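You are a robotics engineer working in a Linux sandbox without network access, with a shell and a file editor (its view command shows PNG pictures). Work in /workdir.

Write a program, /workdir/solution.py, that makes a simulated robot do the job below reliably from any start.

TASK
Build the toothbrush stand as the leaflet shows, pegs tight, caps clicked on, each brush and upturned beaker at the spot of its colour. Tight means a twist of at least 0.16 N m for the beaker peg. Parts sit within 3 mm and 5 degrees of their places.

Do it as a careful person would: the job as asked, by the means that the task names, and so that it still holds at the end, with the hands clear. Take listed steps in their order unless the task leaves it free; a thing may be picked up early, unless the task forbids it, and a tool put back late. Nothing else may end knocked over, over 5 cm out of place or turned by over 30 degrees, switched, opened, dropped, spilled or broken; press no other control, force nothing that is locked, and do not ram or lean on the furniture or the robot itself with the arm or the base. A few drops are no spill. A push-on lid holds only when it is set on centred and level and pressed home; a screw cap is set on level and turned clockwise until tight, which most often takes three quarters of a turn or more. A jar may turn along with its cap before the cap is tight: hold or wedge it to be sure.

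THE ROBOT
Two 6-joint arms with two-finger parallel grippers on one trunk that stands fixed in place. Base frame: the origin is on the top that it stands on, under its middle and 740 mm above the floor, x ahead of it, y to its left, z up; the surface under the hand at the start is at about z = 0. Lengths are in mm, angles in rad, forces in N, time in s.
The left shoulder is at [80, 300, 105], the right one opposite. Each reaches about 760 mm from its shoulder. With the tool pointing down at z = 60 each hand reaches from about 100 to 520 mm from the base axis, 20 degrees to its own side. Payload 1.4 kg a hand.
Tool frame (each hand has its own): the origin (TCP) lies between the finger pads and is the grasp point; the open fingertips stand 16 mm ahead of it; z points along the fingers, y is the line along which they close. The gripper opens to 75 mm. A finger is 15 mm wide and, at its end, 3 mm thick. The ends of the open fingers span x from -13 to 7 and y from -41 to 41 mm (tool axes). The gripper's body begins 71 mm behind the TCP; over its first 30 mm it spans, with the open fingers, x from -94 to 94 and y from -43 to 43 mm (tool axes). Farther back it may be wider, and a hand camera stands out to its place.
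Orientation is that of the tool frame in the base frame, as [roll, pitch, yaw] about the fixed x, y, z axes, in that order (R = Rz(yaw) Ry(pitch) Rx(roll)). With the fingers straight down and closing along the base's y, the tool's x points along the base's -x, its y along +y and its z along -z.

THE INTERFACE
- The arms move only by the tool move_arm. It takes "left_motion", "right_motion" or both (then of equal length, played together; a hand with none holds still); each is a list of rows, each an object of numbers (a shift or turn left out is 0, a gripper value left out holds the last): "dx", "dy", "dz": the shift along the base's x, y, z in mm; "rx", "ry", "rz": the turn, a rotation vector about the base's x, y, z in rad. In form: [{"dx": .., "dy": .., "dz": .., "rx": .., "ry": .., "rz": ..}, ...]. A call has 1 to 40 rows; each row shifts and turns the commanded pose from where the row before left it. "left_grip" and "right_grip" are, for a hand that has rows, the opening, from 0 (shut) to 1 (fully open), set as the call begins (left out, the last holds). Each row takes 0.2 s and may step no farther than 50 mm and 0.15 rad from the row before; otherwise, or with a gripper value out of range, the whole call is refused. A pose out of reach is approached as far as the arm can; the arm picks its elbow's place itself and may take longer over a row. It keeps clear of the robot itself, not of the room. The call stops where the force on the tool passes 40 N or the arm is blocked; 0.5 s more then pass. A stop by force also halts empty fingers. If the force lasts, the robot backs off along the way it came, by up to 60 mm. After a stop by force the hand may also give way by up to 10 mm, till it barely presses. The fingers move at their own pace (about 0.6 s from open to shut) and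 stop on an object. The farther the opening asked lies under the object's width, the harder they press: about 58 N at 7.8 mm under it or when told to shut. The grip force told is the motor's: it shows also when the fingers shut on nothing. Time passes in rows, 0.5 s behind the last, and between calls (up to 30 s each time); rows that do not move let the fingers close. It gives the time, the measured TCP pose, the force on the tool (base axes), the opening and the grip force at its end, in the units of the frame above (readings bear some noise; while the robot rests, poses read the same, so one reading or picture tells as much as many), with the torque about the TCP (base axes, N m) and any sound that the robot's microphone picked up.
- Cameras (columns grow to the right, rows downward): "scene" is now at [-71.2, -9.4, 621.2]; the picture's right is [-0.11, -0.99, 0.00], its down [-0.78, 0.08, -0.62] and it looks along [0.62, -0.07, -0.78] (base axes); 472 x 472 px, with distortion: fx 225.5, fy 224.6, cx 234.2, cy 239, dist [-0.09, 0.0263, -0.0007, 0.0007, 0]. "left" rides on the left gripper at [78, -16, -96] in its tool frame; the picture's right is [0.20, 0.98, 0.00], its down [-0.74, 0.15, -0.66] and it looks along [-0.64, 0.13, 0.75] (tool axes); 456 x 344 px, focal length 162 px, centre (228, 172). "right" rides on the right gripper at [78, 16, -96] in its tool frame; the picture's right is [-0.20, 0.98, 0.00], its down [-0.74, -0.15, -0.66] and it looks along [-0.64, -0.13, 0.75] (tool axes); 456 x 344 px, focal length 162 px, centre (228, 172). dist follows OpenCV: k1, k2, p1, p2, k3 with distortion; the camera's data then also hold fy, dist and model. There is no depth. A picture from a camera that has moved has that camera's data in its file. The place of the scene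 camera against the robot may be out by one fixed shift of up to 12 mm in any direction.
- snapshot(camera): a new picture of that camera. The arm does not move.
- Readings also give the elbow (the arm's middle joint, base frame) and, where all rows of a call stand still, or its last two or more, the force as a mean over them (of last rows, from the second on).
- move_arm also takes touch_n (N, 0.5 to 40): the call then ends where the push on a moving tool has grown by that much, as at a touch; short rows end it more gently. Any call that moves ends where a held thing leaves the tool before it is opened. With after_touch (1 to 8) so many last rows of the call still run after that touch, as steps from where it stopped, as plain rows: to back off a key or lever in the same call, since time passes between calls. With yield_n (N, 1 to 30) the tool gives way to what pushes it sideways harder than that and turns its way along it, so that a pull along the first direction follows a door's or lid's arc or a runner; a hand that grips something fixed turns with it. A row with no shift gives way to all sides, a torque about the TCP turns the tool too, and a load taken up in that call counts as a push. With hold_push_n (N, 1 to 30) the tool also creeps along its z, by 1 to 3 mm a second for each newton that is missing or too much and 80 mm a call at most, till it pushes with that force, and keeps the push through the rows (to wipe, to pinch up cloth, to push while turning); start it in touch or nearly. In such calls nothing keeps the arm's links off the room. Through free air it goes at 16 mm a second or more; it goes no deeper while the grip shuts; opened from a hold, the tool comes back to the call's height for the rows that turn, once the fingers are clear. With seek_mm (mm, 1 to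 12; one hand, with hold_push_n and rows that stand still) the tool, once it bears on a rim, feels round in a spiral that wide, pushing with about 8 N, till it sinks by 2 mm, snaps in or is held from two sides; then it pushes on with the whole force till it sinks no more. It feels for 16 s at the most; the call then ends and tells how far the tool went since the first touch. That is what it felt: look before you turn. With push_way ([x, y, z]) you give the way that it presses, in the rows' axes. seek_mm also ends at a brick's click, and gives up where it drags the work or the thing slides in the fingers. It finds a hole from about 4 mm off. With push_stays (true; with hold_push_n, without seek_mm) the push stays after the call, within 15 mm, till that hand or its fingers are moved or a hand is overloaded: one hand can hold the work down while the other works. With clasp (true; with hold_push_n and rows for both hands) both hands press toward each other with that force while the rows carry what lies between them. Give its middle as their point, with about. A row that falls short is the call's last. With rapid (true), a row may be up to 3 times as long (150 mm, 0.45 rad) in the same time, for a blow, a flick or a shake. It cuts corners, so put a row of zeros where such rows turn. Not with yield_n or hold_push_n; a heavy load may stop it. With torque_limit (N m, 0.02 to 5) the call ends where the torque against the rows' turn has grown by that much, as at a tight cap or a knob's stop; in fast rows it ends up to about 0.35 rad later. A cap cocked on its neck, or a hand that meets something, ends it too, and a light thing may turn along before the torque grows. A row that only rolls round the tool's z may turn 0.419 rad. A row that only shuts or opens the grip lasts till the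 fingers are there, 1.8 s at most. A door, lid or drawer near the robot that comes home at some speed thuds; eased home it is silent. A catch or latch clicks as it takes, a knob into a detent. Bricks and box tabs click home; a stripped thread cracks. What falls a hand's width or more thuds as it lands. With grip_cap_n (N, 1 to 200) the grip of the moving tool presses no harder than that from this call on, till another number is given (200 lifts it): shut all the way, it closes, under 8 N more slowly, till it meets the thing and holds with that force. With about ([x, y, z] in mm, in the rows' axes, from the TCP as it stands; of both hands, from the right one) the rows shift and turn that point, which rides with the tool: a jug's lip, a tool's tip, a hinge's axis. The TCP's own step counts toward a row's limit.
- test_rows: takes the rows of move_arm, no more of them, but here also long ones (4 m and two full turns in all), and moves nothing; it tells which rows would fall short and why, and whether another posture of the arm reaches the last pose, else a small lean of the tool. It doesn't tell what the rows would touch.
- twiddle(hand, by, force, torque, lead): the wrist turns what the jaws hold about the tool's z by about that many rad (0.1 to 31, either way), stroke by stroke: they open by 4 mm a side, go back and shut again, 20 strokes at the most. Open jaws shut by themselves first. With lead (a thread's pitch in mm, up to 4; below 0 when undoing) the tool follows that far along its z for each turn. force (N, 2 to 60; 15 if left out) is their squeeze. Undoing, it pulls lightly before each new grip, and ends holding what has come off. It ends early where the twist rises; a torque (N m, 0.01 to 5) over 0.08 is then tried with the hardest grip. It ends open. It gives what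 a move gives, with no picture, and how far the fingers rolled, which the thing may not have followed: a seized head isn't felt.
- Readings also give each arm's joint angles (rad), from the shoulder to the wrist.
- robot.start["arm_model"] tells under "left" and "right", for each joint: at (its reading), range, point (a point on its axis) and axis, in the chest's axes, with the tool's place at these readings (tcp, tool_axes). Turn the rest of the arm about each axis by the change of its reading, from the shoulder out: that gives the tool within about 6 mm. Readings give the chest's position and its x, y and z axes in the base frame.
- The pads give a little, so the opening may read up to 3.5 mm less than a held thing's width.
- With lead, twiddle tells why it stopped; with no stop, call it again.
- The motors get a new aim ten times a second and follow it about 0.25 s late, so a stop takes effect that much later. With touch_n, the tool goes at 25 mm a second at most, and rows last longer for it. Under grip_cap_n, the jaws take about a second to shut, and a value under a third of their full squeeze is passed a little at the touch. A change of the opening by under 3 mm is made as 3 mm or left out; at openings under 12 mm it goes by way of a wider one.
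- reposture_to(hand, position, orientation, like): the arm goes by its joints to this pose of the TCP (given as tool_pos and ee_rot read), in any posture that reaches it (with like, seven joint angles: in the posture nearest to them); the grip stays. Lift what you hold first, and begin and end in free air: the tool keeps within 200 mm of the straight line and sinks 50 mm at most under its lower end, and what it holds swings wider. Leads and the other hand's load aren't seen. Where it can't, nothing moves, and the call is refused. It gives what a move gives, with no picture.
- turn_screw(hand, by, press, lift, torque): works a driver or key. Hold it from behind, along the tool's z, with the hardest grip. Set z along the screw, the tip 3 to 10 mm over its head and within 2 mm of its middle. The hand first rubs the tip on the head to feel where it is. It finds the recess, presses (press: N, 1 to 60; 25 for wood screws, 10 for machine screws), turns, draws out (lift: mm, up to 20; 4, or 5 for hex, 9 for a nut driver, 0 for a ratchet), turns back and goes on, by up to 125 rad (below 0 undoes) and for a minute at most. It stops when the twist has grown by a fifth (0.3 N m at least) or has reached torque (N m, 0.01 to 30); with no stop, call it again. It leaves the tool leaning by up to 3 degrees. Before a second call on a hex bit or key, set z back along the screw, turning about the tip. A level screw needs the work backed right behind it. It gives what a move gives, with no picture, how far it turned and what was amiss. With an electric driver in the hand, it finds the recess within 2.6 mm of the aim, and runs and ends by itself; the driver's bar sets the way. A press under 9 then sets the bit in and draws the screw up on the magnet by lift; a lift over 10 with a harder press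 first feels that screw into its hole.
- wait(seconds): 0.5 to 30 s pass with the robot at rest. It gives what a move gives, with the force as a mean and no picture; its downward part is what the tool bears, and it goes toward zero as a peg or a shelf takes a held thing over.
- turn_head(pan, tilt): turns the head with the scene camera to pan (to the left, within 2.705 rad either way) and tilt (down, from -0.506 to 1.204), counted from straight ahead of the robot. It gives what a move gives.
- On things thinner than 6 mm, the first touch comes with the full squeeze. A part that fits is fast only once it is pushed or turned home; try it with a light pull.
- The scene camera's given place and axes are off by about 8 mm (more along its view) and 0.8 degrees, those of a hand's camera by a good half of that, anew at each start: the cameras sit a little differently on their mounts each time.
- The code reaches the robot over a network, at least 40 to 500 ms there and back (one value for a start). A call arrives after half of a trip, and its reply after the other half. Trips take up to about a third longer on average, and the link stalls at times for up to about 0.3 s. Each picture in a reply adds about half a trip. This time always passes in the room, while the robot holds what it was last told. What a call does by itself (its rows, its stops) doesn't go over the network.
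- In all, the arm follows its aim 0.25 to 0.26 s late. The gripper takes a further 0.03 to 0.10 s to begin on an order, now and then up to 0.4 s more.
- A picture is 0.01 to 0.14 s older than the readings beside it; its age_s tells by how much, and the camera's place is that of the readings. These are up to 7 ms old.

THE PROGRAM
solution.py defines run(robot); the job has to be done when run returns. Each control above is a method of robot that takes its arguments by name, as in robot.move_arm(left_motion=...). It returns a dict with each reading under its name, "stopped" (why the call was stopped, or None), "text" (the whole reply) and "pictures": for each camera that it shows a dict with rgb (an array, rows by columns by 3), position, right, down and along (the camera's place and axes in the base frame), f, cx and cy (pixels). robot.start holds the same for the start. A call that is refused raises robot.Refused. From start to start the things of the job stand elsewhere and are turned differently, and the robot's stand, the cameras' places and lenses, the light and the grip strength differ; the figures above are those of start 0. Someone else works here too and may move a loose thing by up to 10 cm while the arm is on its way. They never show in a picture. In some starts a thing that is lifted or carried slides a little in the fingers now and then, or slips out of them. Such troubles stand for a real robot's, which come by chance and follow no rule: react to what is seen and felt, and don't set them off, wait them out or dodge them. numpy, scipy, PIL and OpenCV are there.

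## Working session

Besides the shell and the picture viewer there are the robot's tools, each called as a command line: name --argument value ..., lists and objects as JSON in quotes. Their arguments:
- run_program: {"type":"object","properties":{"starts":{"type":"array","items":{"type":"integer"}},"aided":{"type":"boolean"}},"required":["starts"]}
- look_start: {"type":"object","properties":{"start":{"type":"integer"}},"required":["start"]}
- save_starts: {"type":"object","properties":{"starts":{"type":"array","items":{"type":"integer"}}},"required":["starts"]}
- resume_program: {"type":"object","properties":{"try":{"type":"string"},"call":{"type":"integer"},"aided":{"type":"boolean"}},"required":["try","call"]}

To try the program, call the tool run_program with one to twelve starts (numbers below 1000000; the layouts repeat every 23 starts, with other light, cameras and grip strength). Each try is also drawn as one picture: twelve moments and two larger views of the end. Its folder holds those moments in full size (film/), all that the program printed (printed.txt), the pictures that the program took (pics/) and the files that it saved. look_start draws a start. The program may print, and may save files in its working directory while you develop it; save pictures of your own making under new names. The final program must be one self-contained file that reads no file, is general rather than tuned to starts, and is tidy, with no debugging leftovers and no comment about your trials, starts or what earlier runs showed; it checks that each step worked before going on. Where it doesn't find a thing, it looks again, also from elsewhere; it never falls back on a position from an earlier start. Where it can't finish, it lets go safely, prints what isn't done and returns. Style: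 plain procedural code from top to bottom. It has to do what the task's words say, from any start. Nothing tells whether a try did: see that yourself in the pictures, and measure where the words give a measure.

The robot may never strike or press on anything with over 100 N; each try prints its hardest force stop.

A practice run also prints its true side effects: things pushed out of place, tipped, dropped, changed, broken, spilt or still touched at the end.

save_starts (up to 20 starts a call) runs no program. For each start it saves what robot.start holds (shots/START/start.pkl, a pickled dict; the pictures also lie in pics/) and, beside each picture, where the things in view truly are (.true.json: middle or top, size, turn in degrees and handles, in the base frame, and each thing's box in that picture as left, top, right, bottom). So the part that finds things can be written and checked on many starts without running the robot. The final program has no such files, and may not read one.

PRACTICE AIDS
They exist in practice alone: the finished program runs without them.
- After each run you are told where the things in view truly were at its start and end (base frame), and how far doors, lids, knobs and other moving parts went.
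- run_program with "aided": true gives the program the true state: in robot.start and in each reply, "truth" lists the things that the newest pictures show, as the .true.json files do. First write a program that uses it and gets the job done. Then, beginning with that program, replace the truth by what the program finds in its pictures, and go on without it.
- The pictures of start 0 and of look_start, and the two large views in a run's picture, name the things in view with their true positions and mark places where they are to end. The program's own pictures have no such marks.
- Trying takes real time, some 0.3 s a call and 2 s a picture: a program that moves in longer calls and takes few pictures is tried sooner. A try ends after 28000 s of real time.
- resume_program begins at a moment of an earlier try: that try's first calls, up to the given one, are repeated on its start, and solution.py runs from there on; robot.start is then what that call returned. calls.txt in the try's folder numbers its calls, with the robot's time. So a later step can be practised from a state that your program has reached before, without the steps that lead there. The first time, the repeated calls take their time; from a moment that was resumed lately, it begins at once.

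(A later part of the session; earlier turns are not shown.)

```bash
cd /workdir; cat src/d_filter.py src/g_plan.py src/h_move.py
```

```text
# ---------------------------------------------------------------- what is known, and how well

world = Bag(robot=None, arms=[], things=[], fixed=[], frames=[], scene=None, covariance=np.zeros((0, 0)),
            table_colours={}, table=np.zeros((0, 2)), unseen=None, interest=None, spots=0)


def named(name):
    return [thing for thing in world.things if thing.name == name]


def add_unknowns(deviations):
    first = len(world.covariance)
    world.covariance = np.pad(world.covariance, (0, len(deviations)))
    slot = slice(first, first + len(deviations))
    world.covariance[slot, slot] = np.diag(np.square(deviations))
    return slot


def add_frame(pose, deviations, **more):
    frame = Bag(pose=pose, slot=add_unknowns(deviations), **more)
    world.frames.append(frame)
    return frame


def believe(frame, pose, root, support=None):
    """Starts a frame afresh at a pose, with the root of its covariance in its own axes, and maybe on a support."""
    frame.pose = pose
    world.covariance[frame.slot], world.covariance[:, frame.slot] = 0, 0
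    if support:
        link = adjoint(inv(pose) @ support.pose)
        world.covariance[frame.slot] = link @ world.covariance[support.slot]
        world.covariance[:, frame.slot] = world.covariance[:, support.slot] @ link.T
    loosen(frame, root)


def doubt_of(pose, sideways, upward, tilt, yaw, about=(0, 0, 0)):
    """The root of a covariance that is given in the parent's axes, about a point of the thing."""
    pivot = shift(*carry(pose, about))
    return adjoint(inv(pose) @ pivot) * [sideways, sideways, upward, tilt, tilt, yaw]


def loosen(frame, root):
    world.covariance[frame.slot, frame.slot] += root @ root.T


def let_wander(arm, travel):
    """The part of the joints' error that no model explains fades as they travel."""
    slot, kept = slice(arm.slot.start + 12, arm.slot.stop), 0.95 * np.exp(-2 * travel)
    arm.errors = arm.errors * np.repeat([1, 1, kept], 6)
    world.covariance[slot] *= kept
    world.covariance[:, slot] *= kept
    world.covariance[slot, slot] += np.diag(WANDER ** 2 * (1 - kept ** 2))


def attach(pose, slopes, frame):
    """Goes on from a pose to a frame fixed to it. The slopes tell how each unknown twists the result."""
    pose, slopes = pose @ frame.pose, slopes.copy()
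    if frame.slot:
        slopes[:, frame.slot] += adjoint(pose)
    return pose, slopes


def tool_with_slopes(arm, joints):
    _, slopes = attach(np.eye(4), np.zeros((6, len(world.covariance))), arm.base)
    frames = true_frames(arm, joints)
    screws = np.stack([adjoint(frames[k])[:, 3 + AXES[k]] for k in range(6)], 1)
    slopes[:, arm.slot] = np.c_[screws, screws * weights(joints), screws]
    return frames[6], slopes


def eye_of(view):
    if view.arm:
        return attach(*tool_with_slopes(view.arm, view.joints[view.arm.side]), view.arm.mount)
    return attach(view.given, np.zeros((6, len(world.covariance))), world.scene)


def place_of(thing, view):
    if thing.holder:
        return attach(*tool_with_slopes(thing.holder, view.joints[thing.holder.side]), thing)
    return attach(np.eye(4), np.zeros((6, len(world.covariance))), thing)


def expected(thing, view):
    """The thing's pose before the camera, and how each unknown twists it in its own axes."""
    (eye, eye_slopes), (place, slopes) = eye_of(view), place_of(thing, view)
    return inv(eye) @ place, adjoint(inv(place)) @ (slopes - eye_slopes)


def absorb(measure):
    """An iterated Kalman update. measure() gives the misfit and its slopes, both scaled by the noise."""
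    frames = [frame for frame in world.frames if frame.pose is not None]
    poses, errors = np.array([frame.pose for frame in frames]), [arm.errors for arm in world.arms]
    step = np.zeros(len(world.covariance))
    for _ in range(3):
        misfit, slopes = measure()
        cross = world.covariance @ slopes.T
        gain = cross @ inv(slopes @ cross + np.eye(len(misfit)))
        step = gain @ (slopes @ step - misfit)
        for frame, pose in zip(frames, poses @ twist([step[frame.slot] for frame in frames])):
            frame.pose = pose
        for arm, before in zip(world.arms, errors):
            arm.errors = before + step[arm.slot]
    world.covariance -= gain @ cross.T
    world.covariance = (world.covariance + world.covariance.T) / 2


def absorb_sighting(thing, view, sighting):
    def measure():
        pose, slopes = expected(thing, view)
        return sighting.weight @ (untwist(inv(sighting.pose) @ pose) - sighting.rest), sighting.weight @ slopes
    absorb(measure)


# ---------------------------------------------------------------- keeping clear

LEVERS = np.array([400, 400, 350, 230, 170, 110])
SIGHT = 40.0
NOTHING = np.zeros((0, 3))


def other_arm(arm):
    return next(other for other in world.arms if other is not arm)


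def distances(points, thing):
    """How far points are at least from a thing."""
    local = (points - thing.pose[:3, 3]) @ thing.pose[:3, :3]
    return np.min([(local @ solid.normals.T - solid.offsets).max(1) for solid in thing.solids if solid.role != "mark"], 0)


def obstacles():
    """The things that stand about, and the room over a fixture whose parts have not all been seen yet."""
    things = [thing for thing in world.things + world.fixed if thing.pose is not None and not thing.holder]
    for name, (holder, holes, depth) in FIXTURES.items():
        fixture = named(holder)[0]
        if fixture.pose is not None and any(thing.pose is None and not thing.handled for thing in named(name)):
            height = depth + KINDS[name].points[:, 2].max()
            things.append(Bag(pose=fixture.pose, solids=[box(0, 0, 0, height, 2 * holes[-1] + 30, 40)]))
    return things


def clearance(arm, joints, gap, load=NOTHING, ignoring=None):
    """The least distance of the arm and its load from everything else, up to SIGHT. Large parts count as padded."""
    joints = np.asarray(joints)
    centres, radii = robot_balls(arm, joints, np.r_[hand_balls(arm, gap), np.c_[load, np.full(len(load), 2)]])
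    radii[:len(LINK_BALLS + HAND_BALLS + CAMERA_BALLS)] += 4
    points, sizes = centres.reshape(-1, 3), np.tile(radii, len(joints))
    beyond_wrist = np.tile(np.arange(len(radii)) >= len(LINK_BALLS), len(joints))
    floor = 130 * any(thing.pose is None for thing in world.things)
    room = np.minimum(points[:, 2] - sizes - floor * beyond_wrist, SIGHT)
    for thing in obstacles():
        if thing is ignoring:
            continue
        corners = carry(thing.pose, np.concatenate([solid.corners for solid in thing.solids]))
        near = np.flatnonzero(points[:, 2] - sizes < corners[:, 2].max() + SIGHT)
        for axis in (X, Y):
            near = near[np.abs(points[near, axis] - (corners[:, axis].max() + corners[:, axis].min()) / 2)
                        < np.ptp(corners[:, axis]) / 2 + sizes[near] + SIGHT]
        if thing is arm.pedestal:
            near = near[beyond_wrist[near]]
        room[near] = np.minimum(room[near], distances(points[near], thing) - sizes[near])
    other = other_arm(arm)
    far_centres, far_radii = robot_balls(other, other.rest, hand_balls(other, FULL_GAP))
    near = np.flatnonzero(((points > far_centres.min(0) - 150) & (points < far_centres.max(0) + 150)).all(1))
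    if len(near):
        room[near] = np.minimum(room[near], (cdist(points[near], far_centres) - far_radii).min(1) - sizes[near] - 10)
    room, hand = room.reshape(len(joints), -1), slice(len(LINK_BALLS), None)
    for k in range(5):
        room[:, hand] = np.minimum(room[:, hand], norm(centres[:, hand] - centres[:, k:k + 1], axis=2) - radii[hand] - radii[k])
    return room.min(1)


def load_of(arm):
    return carry(arm.held.pose, arm.held.points) if arm.held else NOTHING


def travel(one, other):
    return norm((one - other) * LEVERS, axis=-1)


def route(arm, goal, gap, margin=20):
    """Joint waypoints from where the arm is to the goal, or None: the shortest clear way through random postures."""
    ends, load = np.array([arm.joints, goal]), load_of(arm)
    at_ends = clearance(arm, ends, gap, load)

    def clear(joints):
        needed = np.minimum(margin, (at_ends - 1.5 + 0.2 * np.maximum(travel(joints[:, None], ends) - 10, 0)).min(1))
        return clearance(arm, joints, gap, load) >= needed

    for count, spread in ((0, 0), (150, 0.15), (300, 0.3), (400, 0.5), (500, 0.8)):
        nodes = ends[0] + np.clip(RANDOM.uniform(-0.3, 1.3, (count, 1)), 0, 1) * (ends[1] - ends[0])
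        nodes = np.clip(nodes + spread * (RANDOM.normal(size=(count, 6)) * [0.7, 0.7, 0.7, 1, 1, 1.5] - [0, 0.5, 0.5, 0, 0, 0]),
                        LOWEST, HIGHEST)
        nodes = np.r_[ends, nodes[clear(nodes)]] if count else ends
        costs, checked = travel(nodes[:, None], nodes) + 40, set()
        for _ in range(120):
            before = dijkstra(costs, indices=1, return_predecessors=True)[1]
            if before[0] < 0:
                break
            way = [0]
            while way[-1] != 1:
                way.append(before[way[-1]])
            for a, b in zip(way, way[1:]):
                if (a, b) not in checked and not clear(np.linspace(nodes[a], nodes[b], 2 + int(costs[a, b] / 14))).all():
                    costs[a, b] = costs[b, a] = 0
                    break
                checked.add((a, b))
            else:
                return nodes[way]
    return None


# ---------------------------------------------------------------- moving

class Setback(Exception):
    """A step did not go as it should."""


class NoWay(Setback):
    """A posture cannot be reached; nothing has moved."""


def pose_in(reply, side):
    return pose_of(Rotation.from_euler("xyz", reply[side + "_ee_rot"]).as_matrix(), np.array(reply[side + "_tool_pos"]))


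def note_joints(arm, reading):
    """The motors' readings run ahead of the links by the backlash, on the side that they pull to."""
    joints = reading - BACKLASH * np.clip(2 * (arm.aim - reading) / FRICTION, -1, 1)
    let_wander(arm, norm(joints - arm.joints))
    arm.joints = joints


def note(arm, reply):
    arm.reply, arm.gap = reply, reply[arm.side + "_finger_gap"]
    tool = pose_in(reply, arm.side)
    if reply["stopped"]:
        arm.command = tool
    arm.aim = solve(arm.shoulder, arm.command)
    note_joints(arm, solve(arm.shoulder, tool))
    arm.clicked |= "click" in reply["text"]


def check_grip(arm):
    """Notices when a held thing has left the fingers."""
    thing = arm.held
    if thing and arm.reply["stopped"]:
        note(arm, world.robot.wait(seconds=1))
    if thing and arm.gap < arm.move.width - 6:
        arm.held = thing.holder = None
        lose(thing, tool_now(arm)[:3, 3])
        raise Setback("the %s slipped out of the fingers" % thing.name)


def take_command(arm):
    """Makes the commanded pose a known one again, after a call that shifted it by itself."""
    arm.command = chain(arm.shoulder, np.clip(arm.joints + arm.lag.mean(0), LOWEST, HIGHEST))[6]
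    note(arm, world.robot.reposture_to(hand=arm.side, position=arm.command[:3, 3].tolist(),
                                       orientation=Rotation.from_matrix(arm.command[:3, :3]).as_euler("xyz").tolist()))


def send(arm, aims, gap=None, **options):
    """Commands joint angles, one row each unless it is too long. True if the call ran to its end."""
    rows = []
    for pose in chain(arm.shoulder, np.clip(aims, LOWEST - 0.058, HIGHEST + 0.058))[6]:
        last = rows[-1][1] if rows else arm.command
        step = np.r_[pose[:3, 3] - last[:3, 3], untwist(pose @ inv(last))[3:]]
        count = 1 + int(max(norm(step[:3]) / 49, norm(step[3:]) / 0.148))
        for k in range(1, count + 1):
            reached = pose_of(twist(step * k / count)[:3, :3] @ last[:3, :3], last[:3, 3] + step[:3] * k / count)
            rows.append((dict(zip(("dx", "dy", "dz", "rx", "ry", "rz"), (step / count).tolist())), reached))
    if gap is not None:
        options[arm.side + "_grip"] = float(np.clip(gap / FULL_GAP, 0, 1))
    for first in range(0, len(rows), 40):
        options[arm.side + "_motion"] = [row for row, _ in rows[first:first + 40]]
        arm.command = rows[first:first + 40][-1][1]
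        reply = world.robot.move_arm(**options)
        note(arm, reply)
        if "out of reach" in reply["text"]:
            take_command(arm)
        check_grip(arm)
        if reply["stopped"] or "out of reach" in reply["text"]:
            return False
    return True


def glide(arm, path, gap=None, free=True, **options):
    """Follows joint angles, each joint aimed ahead by what friction holds it back. In free air that lag is learnt."""
    start, aims, aim, anchor = arm.joints, [], arm.aim, arm.joints
    ways = np.zeros(6)
    for joints in path:
        moving = np.abs(joints - anchor) * LEVERS > np.where(np.sign(joints - anchor) == ways, 0, 0.6)
        ways = np.where(moving, np.sign(joints - anchor), ways)
        anchor = np.where(moving, joints, anchor)
        aim = np.where(moving, joints + np.where(ways > 0, arm.lag[1], arm.lag[0]), aim)
        aims.append(aim)
    done = send(arm, aims + aims[-1:] * 2, gap, **options)
    if done and free:
        for side, way in enumerate((-1, 1)):
            slid = (ways == way) & (way * (arm.joints - start) > 0.004)
            lag = way * np.clip(way * (arm.aim - arm.joints), 0, 3 * FRICTION)
            arm.lag[side] += 0.4 * slid * (lag - arm.lag[side])
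    print("      glide", ((arm.joints - path[-1]) * 1e3).round(1), ((arm.aim - arm.joints) * 1e3).round(1), ways, ((path[-1] - start) * 1e3).round(), weights(arm.joints).round(1), file=GLIDES)  # dev
    return done


def go(arm, goal, gap=None):
    """Takes the arm round all known things to a posture; the other arm makes way first."""
    park(other_arm(arm))
    way = route(arm, goal, arm.gap if gap is None else gap)
    if way is None:
        raise NoWay("no clear way for the %s arm" % arm.side)
    arm.parked = False
    legs = [a + (b - a) * np.sin(np.linspace(0, PI / 2, 4 + int(travel(a, b) / 45))[1:, None]) ** 2 for a, b in zip(way, way[1:])]
    if not glide(arm, np.concatenate(legs), gap):
        raise Setback("the %s arm was stopped on its way" % arm.side)


def park(arm):
    if not arm.parked:
        go(arm, arm.rest)
        arm.parked = True


def reach(arm, tool):
    joints = joints_for(arm, tool)
    if np.isnan(joints).any():
        raise NoWay("out of the %s arm's reach" % arm.side)
    return joints


def between(start, goal, shares):
    """Poses on the straight way from one pose to another."""
    steps = np.array(shares)[:, None] * np.r_[goal[:3, 3] - start[:3, 3], untwist(goal @ inv(start))[3:]]
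    return pose_of(twist(steps)[:, :3, :3] @ start[:3, :3], start[:3, 3] + steps[:, :3])


def slide(arm, goal, pace=6.0, gap=None, **options):
    """Moves the tool in a straight line, by about pace mm a row."""
    way = untwist(inv(tool_now(arm)) @ goal)
    count = 1 + int(max(norm(way[:3]), 150 * norm(way[3:])) / pace)
    return glide(arm, reach(arm, between(tool_now(arm), goal, np.arange(1, count + 1) / count)), gap, **options)


def levers(arm, joints, point):
    """How a point that rides on the tool moves with each joint."""
    frames = true_frames(arm, joints)
    return np.array([np.cross(frames[k][:3, AXES[k]], point - frames[k][:3, 3]) for k in range(6)])


def swoop(arm, tool, point, beyond):
    """Comes down through a pose of the tool from just above it, with care for one point.

    Creeping joints stick and jump, so four of them get there first, all from one side, and only two do the descent.
    """
    joints, up = reach(arm, tool), np.zeros(6)
    up[2:4] = np.linalg.lstsq(levers(arm, joints, point)[2:4].T, [0, 0, 1], rcond=0.12)[0]
    aside = -0.01 * (up == 0)
    path = [joints + share * aside + height * up for share, height in ((1, 7), (1, 7), (0.5, 6))]
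    glide(arm, path + [joints + height * up for height in np.linspace(5, -beyond, int(3 + beyond / 2))], free=False)


def press(arm, pose, force, rows=6):
    """Aims so that the held thing, once at a pose, bears there with a force. A tremor keeps the joints from sticking."""
    joints = reach(arm, pose @ inv(arm.held.pose))
    aim = joints + arm.lag.mean(0) + levers(arm, joints, pose[:3, 3]) @ force / STIFFNESS
    size = (arm.lag[1] - arm.lag[0]) / 2 + [1, 0.5, 0.5, 2, 2, 1] / LEVERS
    waves = np.sin(RANDOM.uniform(0, 2 * PI, 6) + np.arange(rows)[:, None] * RANDOM.uniform(1.3, 2.2, 6))
    send(arm, np.r_[aim + size * waves, [aim]])
```

```bash
cd /workdir; cat src/j_grasp.py src/k_steps.py src/y_setup.py src/z_run.py
```

```text
# ---------------------------------------------------------------- choosing grasps

def grasps_of(kind):
    """All ways to hold a kind of thing, by hold and tilt, and by the turn about its z."""
    if kind.grasps is None:
        x, z, width, reach, tilt = np.array([hold + (tilt,) for hold in kind.holds for tilt in np.arange(-24, 24) * PI / 24]).T
        poses = turn(Z, np.arange(kind.turns) * 2 * PI / kind.turns) \
            @ (shift(x, 0, z) @ turn(Y, tilt) @ turn(X, PI) @ shift(z=-reach))[:, None]
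        points = carry(inv(poses), kind.points)
        ahead, across, depth = np.moveaxis(points, -1, 0)
        cuts = np.array(FINGER_CUTS)[::-1]
        between = (depth < 16) & (ahead < 10) & (ahead > np.interp(depth, cuts[:, 0], cuts[:, 2]) - 2)
        balls = np.array(HAND_BALLS + CAMERA_BALLS + [(x, -y, z, r) for x, y, z, r in CAMERA_BALLS])
        fits = ((np.abs(across) * between).max(2) < width[:, None] / 2 + 1.5) \
            & ((norm(points[..., None, :] - balls[:, :3], axis=-1) - balls[:, 3]).min((2, 3)) > 4)
        kind.grasps = Bag(poses=poses, tilt=tilt, width=width, back=np.maximum(28 - (depth * between).min(2), 40),
                          cost=np.where(fits, np.abs(x)[:, None] / 100, np.inf))
    return kind.grasps


def assess(arm, thing, pose, joint):
    """The cost of each grasp for taking a thing from a pose or leaving it there."""
    grasps = grasps_of(thing.kind)
    tools = pose @ grasps.poses
    tilt = grasps.tilt[:, None]
    allowed = (tools[..., 2, 2] < -0.2) & (tilt > joint.tilts[0] - 0.01) & (tilt < joint.tilts[1] + 0.01)
    costs = np.where(allowed, grasps.cost + joint.care * np.abs(tilt), np.inf)
    k = np.nonzero(costs < np.inf)
    stations = [shift(z=height) @ tools[k] for height in (0, 8, joint.lift / 2, joint.lift)] \
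        + [tools[k] @ shift(z=-share * grasps.back[k]) for share in (0.5, 1)]
    joints = joints_for(arm, np.array(stations), -LEEWAY, np.array([0, 0, 0.03, 0.1, 0.1, 0.2])[:, None])
    reached = ~np.isnan(joints).any((0, 2))
    costs[k] += np.where(reached, 0.5 * (1 + tools[k][:, 2, 2]) + 0.3 * joints[0, :, 4] ** 2 + 0.05 * joints[0, :, 5] ** 2, np.inf)
    if reached.any():
        room = clearance(arm, joints[:, reached].reshape(-1, 6), grasps.width[0] + 2 * thing.kind.spare, ignoring=thing).reshape(6, -1)
        costs[k[0][reached], k[1][reached]] += np.where(room.min(0) > 0.5, (2 / (np.maximum(room, 0) + 1)).sum(0), np.inf)
    return costs


def site(thing, pose, joint, blocked=()):
    """A pose of a thing with the costs of both arms. Grasps that its symmetry makes alike count as their best one."""
    costs = np.array([assess(arm, thing, pose, joint) for arm in world.arms])
    for k in blocked:
        costs[k] += 3
    costs = costs.reshape(2, costs.shape[1], thing.kind.symmetry, -1)
    return Bag(pose=pose, joint=joint, costs=costs.min(2), copies=costs.argmin(2))


def stopovers(thing, count):
    """Where a thing could be set down to be gripped anew: at random on bare table, or a brush in the rack."""
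    others = [other for other in obstacles() if other is not thing]
    if thing.name == "brush":
        _, holes, depth = FIXTURES["brush"]
        for pose in named("rack")[0].pose @ shift(np.array(holes), 0, depth):
            if all(norm(other.pose[:3, 3] - pose[:3, 3]) > 15 for other in named("brush") if other.pose is not None):
                yield from ((pose @ turn(Z, yaw), JOINTS["rack"]) for yaw in np.arange(8) * PI / 4)
    points = table_points()
    points = points[np.min([distances(points + [0, 0, 5], other) for other in others], 0) > 50]
    nearness = np.exp(-(norm(points - named("foot")[0].pose[:3, 3], axis=1) / 220) ** 2)
    for point in RANDOM.choice(points, count, p=nearness / nearness.sum()):
        rest = thing.kind.rests[RANDOM.integers(len(thing.kind.rests))]
        pose = shift(*point) @ turn(Z, RANDOM.uniform(-PI, PI)) @ shift(*-carry(rest, thing.points).mean(0)[:2]) @ rest
        outline = carry(pose, thing.points)
        if min(distances(outline, other).min() for other in others) > 25 and all(over_table(p, 60) for p in outline[::10]):
            yield pose, JOINTS["table"]


def plan(thing, place, count):
    """The first move on the cheapest way to a place on the foot, with stopovers unless count is 0; or None."""
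    sites = [site(thing, thing.pose, thing.joint, thing.missed), site(thing, named("foot")[0].pose @ place, JOINTS[thing.name])]
    if not all((entry.costs < np.inf).any() for entry in sites):
        return None
    sites += [site(thing, *stop) for stop in thing.stops + (list(stopovers(thing, count)) if count else [])]
    table = np.array([entry.costs.ravel() for entry in sites])
    moves = np.array([(row + table).min(1) for row in table]) + 5
    totals, onward = dijkstra(np.where(moves < np.inf, moves, 0), indices=1, return_predecessors=True)
    if totals[0] == np.inf:
        return None
    start, end, later = sites[0], sites[onward[0]], onward[onward[0]]
    k = np.unravel_index((start.costs + end.costs).argmin(), start.costs.shape)
    grasps, period = grasps_of(thing.kind), start.costs.shape[2]
    which, turns = (k[1], start.copies[k] * period + k[2]), end.copies[k] - start.copies[k]
    return Bag(thing=thing, arm=world.arms[k[0]], key=(k[0],) + which, grasp=grasps.poses[which], back=grasps.back[which],
               width=grasps.width[k[1]], opening=grasps.width[k[1]] + 2 * thing.kind.spare, tilt=grasps.tilt[k[1]],
               goal=(place if end is sites[1] else end.pose) @ turn(Z, turns * 2 * PI / thing.kind.symmetry),
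               joint=end.joint, place=place if end is sites[1] else None, cost=totals[0],
               stops=[(sites[later].pose, sites[later].joint)] if later > 1 else [])


def choose(tasks):
    """The best next move for any of some things with their places."""
    for count in (0, 60, 150, 300):
        moves = []
        for thing, place in tasks:
            moves += filter(None, [plan(thing, place, count)])
            if moves and count:
                break
        if moves:
            return min(moves, key=lambda move: move.cost)
    raise Setback("no way to take the %s to its place" % tasks[0][0].name)


# ---------------------------------------------------------------- taking and setting down

def look(arm, *first):
    return study(snap(arm.side), first)


def set_gap(arm, gap, **options):
    send(arm, [arm.aim], gap, **options)


def relax(arm):
    """Aims the joints at where they are, so that the hand presses on nothing."""
    send(arm, [arm.joints + arm.lag.mean(0)])


def pick(move):
    thing, arm = move.thing, move.arm
    planned = thing.pose @ move.grasp
    go(arm, reach(arm, planned @ shift(z=-move.back)), move.opening)
    for back in (move.back, 12):
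        if back < move.back:
            slide(arm, thing.pose @ move.grasp @ shift(z=-back))
        loosen(thing, 0.15 * play_of(thing))
        if look(arm, thing)[0] is False and back == move.back:
            lose(thing, middle_of(thing))
            raise Setback("the %s is not where it was" % thing.name)
        miss = untwist(inv(planned) @ thing.pose @ move.grasp)
        if norm(miss[:3]) > 8 or norm(miss[3:]) > 0.15:
            slide(arm, planned @ shift(z=-move.back))
            raise Setback("the %s lies elsewhere than thought" % thing.name)
    goal, lead = thing.pose @ move.grasp, np.zeros(3)
    for attempt in range(4):
        if attempt:
            slide(arm, shift(*lead) @ goal @ shift(z=-12))
        slide(arm, shift(*lead) @ goal, 4)
        miss = untwist(inv(tool_now(arm)) @ goal)
        print("    reach", miss[:3].round(1))  # dev
        if norm(miss[:3] / [2.5, 3.5, 3]) < 1:
            break
        lead += 0.4 * goal[:3, :3] @ miss[:3]
    set_gap(arm, 0, grip_cap_n=thing.kind.squeeze)
    print("    gap", arm.gap, arm.reply[arm.side + "_grasp_force"])  # dev
    if not -4.5 < arm.gap - move.width < 3:
        thing.missed.append(move.key)
        set_gap(arm, move.opening)
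        slide(arm, tool_now(arm) @ shift(z=-move.back))
        raise Setback("the fingers did not close on the %s" % thing.name)
    move.origin, move.origin_joint = thing.pose, thing.joint
    miss = untwist(inv(tool_now(arm)) @ goal)
    pose = twist(miss * [1, 0, 1, 0, 1, 0]) @ inv(move.grasp)
    believe(thing, pose, adjoint(inv(pose)) * [0.8, 0.4, 0.8, 0.008, 0.008, 0.008])
    arm.held, arm.move, thing.holder, thing.handled, thing.place, thing.missed = thing, move, arm, True, None, []
    slide(arm, shift(z=thing.joint.lift) @ tool_now(arm))
    check_held(arm)


def check_held(arm):
    thing = arm.held
    loosen(thing, 0.02 * play_of(thing))
    look(arm, thing)
    print("    held", untwist(thing.pose @ arm.move.grasp).round(3), arm.gap)  # dev


def let_go(arm):
    thing, joint = arm.held, arm.move.joint
    relax(arm)
    pose = shift(z=-joint.drop) @ tool_now(arm) @ thing.pose
    arm.held = thing.holder = None
    believe(thing, pose, doubt_of(pose, 1 + joint.play[0], 1 + joint.drop / 3, 0.02 + joint.play[1], 0.02 + joint.play[2]))
    thing.joint, thing.stops = joint, arm.move.stops
    set_gap(arm, arm.move.opening)
    slide(arm, tool_now(arm) @ shift(z=-arm.move.back))
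    return look(arm, thing)[0]


# ---------------------------------------------------------------- fitting things into their places

def goal_of(move):
    return move.goal if move.place is None else named("foot")[0].pose @ move.goal


def tool_for(arm, height):
    """The tool's pose that has the held thing at a height over its goal."""
    return shift(z=height) @ goal_of(arm.move) @ inv(arm.held.pose)


def misses(arm):
    """Where the held thing's ends are, counted from where the goal has them."""
    ends = arm.move.joint.ends
    return carry(tool_now(arm) @ arm.held.pose, ends) - carry(goal_of(arm.move), ends)


def height(arm):
    return misses(arm)[:, 2].max()


def bring(arm, lift):
    """Carries the held thing to a height over its goal, which may have been moved meanwhile."""
    for _ in range(4):
        go(arm, reach(arm, tool_for(arm, lift)))
        check_held(arm)
        if np.abs(misses(arm) - [0, 0, lift]).max() < 12:
            return
    raise Setback("could not bring the %s over its place" % arm.held.name)


def draw_out(arm, rim):
    if misses(arm)[:, 2].min() < rim - 2:
        press(arm, shift(z=rim + 4) @ goal_of(arm.move), [0, 0, 0], 4)
    slide(arm, tool_for(arm, rim + 7), 4, free=False)


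def tip_in(arm, rim):
    """The dish dips a corner into the recess, slides to the end wall, lowers its long edge and slides to the side wall."""
    goal, (length, width, _) = goal_of(arm.move), arm.held.points.max(0)
    for end, side in RANDOM.permutation([(-1, -1), (-1, 1), (1, -1), (1, 1)]):
        corner = shift(length * end, width * side)
        poses = [goal @ shift(-back * end, -aside * side, rim - 3) @ corner @ turn(Y, end * pitch) @ turn(X, -side * 0.12) @ inv(corner)
                 for back, aside, pitch in ((6, 4, 0.05), (0, 4, 0.05), (0, 4, 0), (0, 0, 0))]
        if not np.isnan(joints_for(arm, np.array(poses) @ inv(arm.held.pose), lean=0)).any():
            break
    slide(arm, shift(z=8) @ poses[0] @ inv(arm.held.pose))
    slide(arm, poses[0] @ inv(arm.held.pose), 2, free=False)
    state(arm, "entry %d %d" % (end, side))  # dev
    for pose, force in zip(poses[1:] + [goal], [(1.2, 0, -1.5), (0.9, 0, -2), (0, 1.6, -2), (0, 0.6, -3)]):
        press(arm, pose, goal[:3, :3] @ (np.array(force) * [end, side, 1]))
        state(arm, "tip")  # dev


def pass_rim(arm, rim):
    """Pecks at the opening until the held thing goes in."""
    move, lead = arm.move, np.zeros(3)
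    for attempt in range(20):
        if attempt:
            draw_out(arm, rim)
        else:
            slide(arm, tool_for(arm, rim + 6))
        if attempt % 2 == 0:
            check_held(arm)
        stray = RANDOM.normal(0, min(0.15 * attempt, 1.5), 3) * [1, 1, 0]
        if move.joint is JOINTS["dish"]:
            tip_in(arm, rim)
        elif move.joint.play[0] > 0.8:
            slide(arm, shift(*(lead + 2 * stray)) @ tool_for(arm, rim + 4), 3)
            slide(arm, shift(*(lead + 2 * stray)) @ tool_for(arm, rim - 5.5), 2.5, free=False)
        else:
            swoop(arm, shift(*(lead + stray)) @ tool_for(arm, rim), goal_of(move)[:3, 3] + [0, 0, rim], 4)
        state(arm, "peck")  # dev
        lead -= 0.6 * np.clip(misses(arm).mean(0) - stray, -3, 3) * [1, 1, 0]
        if height(arm) > rim - 4:
            press(arm, shift(*stray) @ shift(z=rim - 6) @ goal_of(move), [0, 0, -1])
            state(arm, "rub")  # dev
        if len(move.joint.ends) > 1 and height(arm) < rim - 2:
            check_held(arm)
        if height(arm) < rim - 3.5:
            return
    draw_out(arm, rim)
    raise Setback("the %s does not go in" % arm.held.name)


def lower(arm):
    """Lowers a loosely fitting thing to the middle of its place."""
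    lead = np.zeros(3)
    for attempt in range(5):
        slide(arm, shift(*lead) @ tool_for(arm, 8))
        slide(arm, shift(*lead) @ tool_for(arm, -1.5), 2.5, free=False)
        state(arm, "lower")  # dev
        if norm(misses(arm)[0, :2]) < 1.3 or arm.move.place is None:
            break
        lead -= 0.6 * np.clip(misses(arm)[0], -3, 3) * [1, 1, 0]


def push_home(arm):
    for force in (2, 4, 7):
        press(arm, goal_of(arm.move), [0, 0, -force])
        state(arm, "home")  # dev
        if height(arm) < 1.5:
            break


def click_on(arm):
    arm.clicked = False
    for force in (5, 12, 19, 26, 33):
        press(arm, goal_of(arm.move), [0, 0, -force], 4)
        state(arm, "click")  # dev
        if arm.clicked:
            break
    press(arm, goal_of(arm.move), [0, 0, -2], 3)


def screw_on(arm):
    pass


def deliver(arm):
    joint = arm.move.joint
    bring(arm, joint.lift)
    for rim in joint.rims:
        pass_rim(arm, rim)
    if joint is JOINTS["peg"]:
        return screw_on(arm)
    if joint is JOINTS["cap"]:
        click_on(arm)
    elif joint.play[0] < 0.8:
        push_home(arm)
    elif not joint.drop:
        lower(arm)
    return let_go(arm)


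def off_place(thing, place):
    """How far a thing's middle is from its place, and by what angle it leans."""
    rest = named("foot")[0].pose @ place @ shift(z=-thing.joint.drop)
    return norm(middle_of(thing) - carry(rest, thing.points.mean(0))), norm(np.cross(thing.pose[:3, Z], rest[:3, Z]))


def make(move):
    thing, arm = move.thing, move.arm
    print("move", thing.name, thing.paint, arm.side, "tilt %.0f cost %.1f" % (np.degrees(move.tilt), move.cost), goal_of(move)[:3, 3].round())  # dev
    pick(move)
    seen = deliver(arm)
    if move.place is not None:
        distance, lean = off_place(thing, move.place)
        print("placed", thing.name, seen, "%.1f %.3f" % (distance, lean), untwist(inv(goal_of(move)) @ thing.pose)[[0, 1, 2, 5]].round(2))  # dev
        thing.place = move.place
        if distance < 2.5 and thing.joint.play[0] < 0.8:
            rest = goal_of(move)
            believe(thing, rest, doubt_of(rest, thing.joint.play[0], 0.2, *thing.joint.play[1:]), named("foot")[0])


def tasks_of(step):
    """The things that could go to the open places of a step."""
    return [(thing, place) for name, paint, place in step if not any(thing.place is place for thing in named(name))
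            for thing in named(name) if thing.place is None and paint in (None, thing.paint)]


def recover():
    for arm in world.arms:
        if arm.held:
            move = arm.move
            move.goal, move.joint, move.place, move.stops = move.origin, move.origin_joint, None, []
            move.thing.missed.append(move.key)
            deliver(arm)


def build():
    setbacks = 0
    for step in world.steps:
        while tasks_of(step):
            checkpoint()  # dev
            try:
                recover()
                study(snap("scene"))
                explore(world.things)
                make(choose(tasks_of(step)))
            except Setback as setback:
                print("Setback:", setback)
                setbacks += 1
                if setbacks > 6:
                    raise


def places():
    """The steps of the leaflet: each a list of a kind of thing, its paint if that matters, and its place on the foot."""
    brushes, beakers = linear_sum_assignment(-world.spots[:4, :4])[1], linear_sum_assignment(-world.spots[4:, 4:])[1] + 4
    return [[("dish", None, shift(z=14.5))], [("post", None, shift(x, 0, 7.5)) for x in (-SOCKET_X, SOCKET_X)],
            [("bridge", None, shift(z=100.8))], [("cap", None, shift(x, 0, 112.8)) for x in (-SOCKET_X, SOCKET_X)],
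            [("peg", None, shift(x, 0, FOOT_TOP)) for x in (-STUD_X, STUD_X)],
            [("beaker", paint, shift(SPOTS[k, 0], 0, 31.5)) for paint, k in zip(SPOT_PAINTS[4:], beakers)],
            [("brush", paint, shift(SPOTS[k, 0], 0, 27)) for paint, k in zip(SPOT_PAINTS, brushes)]]


def set_up(robot):
    start = robot.start
    world.robot = robot
    square = np.array([(-20, -20, 0), (20, -20, 0), (20, 20, 0), (-20, 20, 0)])
    mast = [cone(0, 0, 0, 8, 116, 116), box(0, 0, 8, 50, 84, 84), loft(square, square + [-245, 0, 700])]
    world.fixed.append(Bag(name="mast", paint="dark", solids=mast, pose=shift(), holder=None))
    for side, sign in (("left", -1), ("right", 1)):
        tool, shoulder = pose_in(start, side), shift(60, -300 * sign, 105)
        mount, joints = inv(tool) @ given_pose(start["pictures"][side]), solve(shoulder, tool)
        offsets, sags = [0.01, 0.015, 0.025, 0.045, 0.02, 0.045], [0, 0.001, 0.002, 0.005, 0.01, 0]
        pedestal = Bag(name="pedestal", paint="dark", pose=shift(*shoulder[:2, 3]), holder=None,
                       solids=[box(0, 0, 0, 8, 84, 206), cone(0, 0, 8, 145, 96, 110)])
        world.fixed.append(pedestal)
        world.arms.append(Bag(
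            side=side, sign=sign, shoulder=shoulder, pedestal=pedestal, given_mount=mount, command=tool,
            joints=joints, aim=joints, rest=joints, parked=True, lag=np.outer([-1, 1], FRICTION),
            gap=start[side + "_finger_gap"], held=None, reply=start, clicked=False,
            errors=np.r_[np.zeros(6), 0, 0.001, 0.003, 0.005, 0.02, 0, np.zeros(6)],
            slot=add_unknowns(np.r_[offsets, sags, WANDER]),
            base=add_frame(shoulder @ turn(Y, -0.013), [9, 4, 4, 0.008, 0.01, 0.005]),
            mount=add_frame(mount, [4.5, 4.5, 5, 0.008, 0.008, 0.008])))
    world.scene = add_frame(np.eye(4), [10, 10, 12, 0.02, 0.02, 0.02])
    for name, paint in INVENTORY:
        kind = KINDS[name]
        world.things.append(add_frame(None, [0] * 6, name=name, paint=paint, kind=kind, solids=kind.solids,
                                      points=kind.points, coarse=kind.coarse, holder=None, loose=bool(kind.holds),
                                      handled=False, place=None, missed=[], stops=[], sighting=None,
                                      joint=JOINTS[FIXTURES[name][0] if name in FIXTURES else "table"]))


def run(robot):
    set_up(robot)
    survey()
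    world.steps = places()
    build()
```

```bash
cd /workdir; cat src/i_survey.py src/f_find.py
```

```text
# ---------------------------------------------------------------- looking round

def middle_of(thing):
    return carry(thing.pose, thing.points.mean(0))


def find(thing, view, near=None):
    """Looks for a thing in a picture: in the holes of its fixture if it starts in one, else on the table."""
    if thing.name in FIXTURES and not thing.handled:
        name, holes, depth = FIXTURES[thing.name]
        fixture, foot = named(name)[0], named("foot")[0]
        if fixture.pose is None or not view.arm or norm(fixture.pose[:3, 3] - eye_of(view)[0][:3, 3]) > 420:
            return False
        taken = [other.pose[:2, 3] for other in named(thing.name) if other.pose is not None]
        poses = [pose_of(foot.pose[:3, :3], carry(fixture.pose, [x, 0, depth])) for x in holes]
        return try_guesses(thing, view, [pose for pose in poses if all(norm(pose[:2, 3] - at) > 15 for at in taken)], fixture)
    poses = guesses(thing, view, unexplained(view, stage(view)), thing.kind.rests[:None if thing.handled else 1])
    poses = [pose for pose in poses if near is None or norm(carry(pose, thing.points.mean(0)) - near) < 140]
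    return try_guesses(thing, view, [pose for pose in poses if thing.name != "leaflet" or pose[:2, Y] @ pose[:2, 3] > 0])


def lose(thing, near):
    """Takes a thing off the map; the search for it begins near a point."""
    thing.pose, thing.place, thing.handled, thing.joint, thing.stops = None, None, True, JOINTS["table"], []
    world.unseen, world.interest = table_points(), near


def find_again(thing, view):
    """A thing that is not where it was may have been moved; it stays on the map unless it turns up close by."""
    pose, thing.pose = thing.pose, None
    if find(thing, view, carry(pose, thing.points.mean(0))):
        print("    moved", thing.name, carry(pose, thing.points.mean(0)).round(), middle_of(thing).round())  # dev
        return True
    thing.pose = pose
    return False


def read_spots(view):
    """Adds up how much each spot on the foot looks like each paint."""
    seen = carry(expected(named("foot")[0], view)[0], SPOTS)
    pixels, scenery = pixels_of(view, seen), stage(view)
    free = (first_hits(scenery.things, seen)[0] > 0.99) & ~behind_arms(scenery, seen) \
        & (pixels > 3).all(1) & (pixels < np.array(view.rgb.shape[1::-1]) - 4).all(1)
    world.spots = world.spots + np.array([lookup(likeness(view, paint), pixels[None])[0] * free for paint in SPOT_PAINTS])


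def study(view, first=()):
    """Learns what a picture has to tell: tracks the known things and looks for the missing ones."""
    eye, seen = eye_of(view)[0][:3, 3], {}
    known = [thing for thing in world.things if thing.pose is not None and not thing.holder and not any(thing is t for t in first)]
    for thing in list(first) + sorted(known, key=lambda thing: (thing.name != "foot", norm(middle_of(thing) - eye))):
        if not view.arm or thing.holder or norm(middle_of(thing) - eye) < 520 or any(thing is t for t in first):
            seen[id(thing)] = track(thing, view)
    if seen.get(id(named("foot")[0])):
        read_spots(view)
    for thing in world.things:
        if seen.get(id(thing)) is False and thing.loose and not thing.holder and thing.place is None \
                and not (thing.sighting and thing.sighting.quality > 0.45):
            seen[id(thing)] = find_again(thing, view)
    missing = [thing for thing in world.things if thing.pose is None]
    for thing in missing:
        seen[id(thing)] = find(thing, view)
    if missing:
        pixels = pixels_of(view, carry(inv(eye_of(view)[0]), world.unseen))
        bare = cv2.erode(np.pad(likeness(view, "table")[2:-2, 2:-2], 2), np.ones((5, 5)))
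        world.unseen = world.unseen[(lookup(bare, pixels[None])[0] < 0.4) | (norm(world.unseen - eye, axis=1) > 1000)] \
            if len(world.unseen) else world.unseen
    print("  look", view.arm.side if view.arm else "scene", " ".join("%s%s%s" % (t.name[:4], "" if seen[id(t)] else "!", "%d/%d" % (t.sighting.quality * 10, t.sighting.surprise) if t.sighting else "") for t in world.things if seen.get(id(t)) is not None and t.pose is not None))  # dev
    return [seen[id(thing)] for thing in first]


def snap(camera):
    return view_of(camera, world.robot.snapshot(camera=camera)["pictures"][camera])


def lookouts(arm, targets, distance):
    """Clear postures from which the hand's camera sees one of the targets, ahead of the fingers."""
    count = 500
    targets = np.array(targets)[RANDOM.integers(len(targets), size=count)]
    outward = np.arctan2(*(targets - arm.shoulder[:3, 3]).T[1::-1]) + RANDOM.normal(0, 0.6, count)
    tools = shift(*targets.T) @ turn(Z, outward) @ turn(Y, PI - RANDOM.uniform(-0.1, 1.0, count)) \
        @ turn(Z, RANDOM.uniform(-1.4, 1.4, count)) @ shift(0, 0, 96 - distance * RANDOM.uniform(0.85, 1.25, count))
    joints = joints_for(arm, tools, 0, 0)
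    joints = joints[~np.isnan(joints[:, 0])]
    return joints[clearance(arm, joints, FULL_GAP) > 30] if len(joints) else joints


def in_view(arm, joints, points):
    """Which points lie in the free part of the hand camera's picture, unless something hides them."""
    to_eye = inv(true_frames(arm, joints)[6] @ arm.mount.pose)
    x, y, z = carry(to_eye, points).T
    inside = (np.abs(x) < 1.25 * z) & (y > -z) & (y < -0.2 * z) & (z < 480)
    things = [(thing, to_eye @ thing.pose) for thing in world.things + world.fixed if thing.pose is not None and not thing.holder]
    inside[inside] = first_hits(things, np.c_[x, y, z][inside])[0] > 1 - 25 / z[inside]
    return inside


def look_from(options):
    """Takes a picture from the first of some arms' postures that can be reached, and tells which that was."""
    for arm, joints in options[:6]:
        try:
            go(arm, joints)
        except NoWay:
            continue
        study(snap(arm.side))
        return arm
    return None


def calibrate(arm, count):
    """Views the foot from postures as unlike as can be, which shows the arm's errors."""
    foot, done, scale = named("foot")[0], [], np.array([2, 2, 2, 2, 2, 1])
    top = carry(foot.pose, foot.points[foot.points[:, 2] > 10])
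    for _ in range(count):
        options = lookouts(arm, carry(foot.pose, [(x, 0, FOOT_TOP) for x in (-90, 0, 90)]), 290)
        novelty = np.minimum(cdist(options * scale, done).min(1), 1.6) if done else 0
        options = options[np.argsort(travel(options, arm.joints) / 600 - novelty)][:30]
        if look_from([(arm, joints) for joints in options if in_view(arm, joints, top).mean() > 0.55]):
            done.append(arm.joints * scale)


def table_points():
    grid = np.stack(np.meshgrid(np.arange(-300, 800, 30), np.arange(-800, 801, 30), 0), -1).reshape(-1, 3).astype(float)
    return np.array([point for point in grid if over_table(point)])


def likely_places(missing):
    """Points worth a look, with their worth: over a fixture whose parts are missing, else table not yet seen bare."""
    for name, (holder, holes, depth) in FIXTURES.items():
        fixture = named(holder)[0]
        if fixture.pose is not None and any(thing.name == name and not thing.handled for thing in missing):
            heights = depth + np.array([0.4, 1]) * KINDS[name].points[:, 2].max()
            return carry(fixture.pose, [(x, 0, z) for x in holes for z in heights]), np.ones(2 * len(holes))
    known = [thing for thing in world.things + world.fixed if thing.pose is not None and not thing.holder]
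    world.unseen = world.unseen[np.min([distances(world.unseen + [0, 0, 5], thing) for thing in known], 0) > 15]
    if len(world.unseen) < 5:
        world.unseen = table_points()
    return world.unseen, np.exp(-(norm(world.unseen - world.interest, axis=1) / 400) ** 2)


def explore(wanted):
    """Looks round until the wanted things are found."""
    for count in range(17):
        missing = [thing for thing in wanted if thing.pose is None]
        if not missing:
            return
        if count == 16:
            raise Setback("could not find: " + ", ".join(thing.name for thing in missing))
        points, worth = likely_places(missing)
        options = [(arm, joints) for arm in world.arms
                   for joints in lookouts(arm, RANDOM.choice(points, 50, p=worth / worth.sum()), 300)[:40]]
        options.sort(key=lambda option: -worth @ in_view(*option, points)
                     / (1500 + travel(option[1], option[0].joints) + RANDOM.uniform(0, 600)))
        arm = look_from(options)
        if arm:
            world.unseen = world.unseen[~in_view(arm, arm.joints, world.unseen)]
        study(snap("scene"))


def rise(arm):
    """Lifts the hand straight up from where it starts, leaning it outward as far as the wrist needs."""
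    tool = tool_now(arm)
    path = joints_for(arm, shift(z=np.linspace(15, max(235 - tool[2, 3], 15), 8)) @ tool, lean=0.9)
    if not np.isnan(path[0, 0]):
        glide(arm, path[~np.isnan(path[:, 0])], FULL_GAP)
    arm.rest = arm.joints


def choose_rest(arm):
    """A folded posture, swung out of the other arm's way if there is room."""
    swings = np.arange(-1.0, 1.3, 0.1)
    options = np.array([[-arm.sign * swing, -0.45, 1.5, 1.25, 0, 0] for swing in swings])
    arm.rest = options[np.argmax(clearance(arm, options, FULL_GAP) - 8 * np.abs(swings - 0.5))]


def survey():
    pictures, foot = world.robot.start["pictures"], named("foot")[0]
    for arm in world.arms:
        view = view_of(arm.side, pictures[arm.side])
        track(view.hands[arm.side], view)
    view = view_of("scene", pictures["scene"])
    map_table(view)
    world.unseen = table_points()
    study(view)
    for arm in world.arms:
        rise(arm)
    view = snap("scene")
    map_table(view)
    study(view)
    if foot.pose is None:
        raise Setback("could not find the foot")
    back = carry(inv(foot.pose), np.c_[world.table, 0 * world.table[:, 0]])[:, 1].max()
    print("back", back)  # dev
    world.fixed.append(Bag(name="wall", paint=None, holder=None, pose=foot.pose,
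                           solids=[box(0, back + 50, 0, 900, 2000, 100), box(0, back - 55, 0, 220, 2000, 110)]))
    world.interest = foot.pose[:3, 3]
    for arm in world.arms:
        choose_rest(arm)
        go(arm, arm.rest)
        arm.parked = True
    study(snap("scene"))
    for arm in world.arms:
        calibrate(arm, 4)
        study(snap("scene"))
    explore(world.things)
    anchor = foot.pose

    def measure():
        slopes = np.zeros((6, len(world.covariance)))
        slopes[:, foot.slot] = np.diag(10 / MODEL_ERROR)
        return untwist(inv(anchor) @ foot.pose) * 10 / MODEL_ERROR, slopes
    absorb(measure)


# ---------------------------------------------------------------- finding things and keeping track of them

def root_of(covariance):
    values, vectors = np.linalg.eigh(covariance)
    return vectors * np.sqrt(np.maximum(values, 0))


def convincing(sighting):
    return sighting is not None and sighting.quality > 0.6 and sighting.count >= 10 and sighting.surprise < 6


def merit(sighting):
    return sighting.count / 4 - sighting.surprise ** 2 / 2 if sighting else 0


def play_of(thing):
    """The root of the covariance of a slip in the fingers or of a nudge."""
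    if thing.holder:
        return adjoint(inv(thing.pose)) * [4, 0.3, 4, 0.02, 0.12, 0.02]
    return doubt_of(thing.pose, 4, 0.5, 0.02, 0.08 * (thing.kind.symmetry < 24 or thing.pose[2, 2] < 0.9), thing.points.mean(0))


def track(thing, view):
    """Looks for a thing where it is expected. True if seen, False if it is not there, None if it is out of sight."""
    pose, slopes = expected(thing, view)
    scenery = stage(view)
    edges = visible_edges(view, scenery, thing, pose)
    if edges.telling.sum() < 11:
        return None
    covariance = slopes @ world.covariance @ slopes.T + np.diag(2 * thing.coarse * MODEL_ERROR) ** 2
    sighting = fit(view, scenery, thing, pose, root_of(covariance))
    if thing.loose and view.arm and not (convincing(sighting) and sighting.surprise < 3 and sighting.quality > 0.8):
        play = play_of(thing)
        shifted = fit(view, scenery, thing, pose, root_of(covariance + play @ play.T))
        if convincing(shifted) and merit(shifted) > merit(sighting) + 4:
            print("    shifted", thing.name, untwist(inv(pose) @ shifted.best).round(2))  # dev
            loosen(thing, play)
            sighting = shifted
    thing.sighting = sighting
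    if not convincing(sighting):
        return False
    absorb_sighting(thing, view, sighting)
    return True


def unexplained(view, scenery):
    """The pixels that show neither the robot nor a known thing."""
    height, width = view.rgb.shape[:2]
    grid = np.stack(np.meshgrid(np.arange(1, width, 3), np.arange(1, height, 3)), -1)
    rays = rays_of(view, grid.reshape(-1, 2))
    covered = (first_hits(scenery.things, rays)[1] >= 0) | behind_arms(scenery, 2000 * rays)
    covered = cv2.resize(covered.reshape(grid.shape[:2]).astype(np.uint8), None, fx=3, fy=3, interpolation=cv2.INTER_NEAREST)
    return np.pad(cv2.dilate(covered, np.ones((5, 5))) == 0, (0, 2), "edge")[:height, :width]


def on_level(view, pixels, height):
    """Where the rays through pixels come down to a height; far away if they do not."""
    eye = eye_of(view)[0]
    ways = rays_of(view, pixels) @ eye[:3, :3].T
    return eye[:3, 3] + ways * (eye[2, 3] - height) / np.maximum(-ways[..., 2:], 1e-3)


def guesses(thing, view, free, rests):
    """For each patch of a thing's paint and each way it can rest, the poses on the table that fill the patch best."""
    to_eye, size = inv(eye_of(view)[0]), np.sort(np.ptp(thing.points, axis=0))
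    mask = cv2.morphologyEx(((likeness(view, thing.paint) > 0.5) & free).astype(np.uint8), cv2.MORPH_OPEN, np.ones((2, 2)))
    mask = binary_fill_holes(cv2.morphologyEx(mask, cv2.MORPH_CLOSE, np.ones((3, 3))))
    evidence = np.pad(np.float32(np.where(mask, 1, -1 * free))[1:-1, 1:-1], 1)
    _, _, stats, middles = cv2.connectedComponentsWithStats(mask.astype(np.uint8))
    yaws = np.arange(72) * PI / 36
    for area, middle in zip(stats[1:, 4], middles[1:]):
        for rest in rests:
            points = carry(rest, thing.points)
            centre = points.mean(0)
            spot = on_level(view, middle, centre[2])
            if not over_table(spot) or not 0.12 < area * (carry(to_eye, spot)[2] / view.focal[0]) ** 2 / size[1:].prod() < 4:
                continue
            slides = RANDOM.normal(size=(2, 80, 72)) * size[2] * np.linspace(0, 0.2, 80)[:, None]
            poses = shift(spot[0] + slides[0], spot[1] + slides[1]) @ turn(Z, yaws) @ shift(*-centre[:2])
            spokes = (points - centre)[::1 + len(points) // 40]
            inner, outer = (lookup(evidence, pixels_of(view, carry(to_eye @ poses.reshape(-1, 4, 4), centre + scale * spokes)))
                            .reshape(80, 72, -1) for scale in (0.85, 1.2))
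            scores = np.where(inner.mean(2) > 0.1, inner.mean(2) - 0.3 * (outer > 0.5).mean(2), -np.inf)
            period = 2 * PI / (thing.kind.symmetry if rest[2, 2] > 0.9 else 1)
            for _ in range(3):
                k = np.unravel_index(scores.argmax(), scores.shape)
                if scores[k] > -np.inf:
                    yield poses[k] @ rest
                scores[:, np.abs((yaws - yaws[k[1]] + period / 2) % period - period / 2) < 0.5] = -np.inf


def map_table(view):
    """Adds what a picture shows of the table top to its known outline."""
    mask = cv2.erode((likeness(view, "table") > 0.6).astype(np.uint8), np.ones((3, 3)))
    _, labels, stats, _ = cv2.connectedComponentsWithStats(mask)
    rows, columns = np.nonzero(np.isin(labels, np.flatnonzero(stats[:, 4] > 1500)) & (mask > 0))
    points = on_level(view, np.c_[columns, rows][::7], 0)[:, :2]
    points = np.r_[world.table, points[norm(points, axis=1) < 1200]].astype(np.float32)
    world.table = cv2.convexHull(points)[:, 0]


def over_table(point, margin=-10):
    """Whether a point is on the table and about within reach."""
    return cv2.pointPolygonTest(world.table, (float(point[0]), float(point[1])), True) > margin \
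        and min(norm(point[:2] - arm.shoulder[:2, 3]) for arm in world.arms) < 720


def try_guesses(thing, view, poses, fixture=None):
    """Puts a thing at the pose that the picture bears out best, if it bears out any."""
    scenery, to_eye, results = stage(view), inv(eye_of(view)[0]), []
    middle, size = thing.points.mean(0), np.ptp(thing.points, axis=0).max()
    for pose in poses:
        root = doubt_of(pose, 1, 0.5, 0.03, 0.1) if fixture else doubt_of(pose, 3 + size / 20, thing.coarse, 0.015, 0.1, middle)
        eye_slopes = adjoint(inv(pose)) @ eye_of(view)[1]
        if not fixture:
            root = root_of(root @ root.T + eye_slopes @ world.covariance @ eye_slopes.T)
        sighting = fit(view, scenery, thing, to_eye @ pose, root)
        if convincing(sighting) and sighting.share > 0.25:
            results.append((sighting.count * sighting.quality ** 3, inv(to_eye) @ sighting.best, pose, sighting))
    if not results:
        return False
    _, pose, guess, thing.sighting = max(results, key=lambda result: result[0])
    if fixture:
        believe(thing, guess, doubt_of(guess, 0.8, 0.3, 0.02, 0.15 if thing.name == "brush" else 0.02), fixture)
    else:
        level = shift(*carry(pose, middle)[:2]) @ turn(Z, untwist(pose @ inv(guess))[5]) @ shift(*-carry(guess, middle)[:2]) @ guess
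        believe(thing, level, doubt_of(level, 30, 0.2, 0.002, 0.3 * (thing.kind.symmetry < 24 or level[2, 2] < 0.9), middle))
    absorb_sighting(thing, view, thing.sighting)
    return True
```

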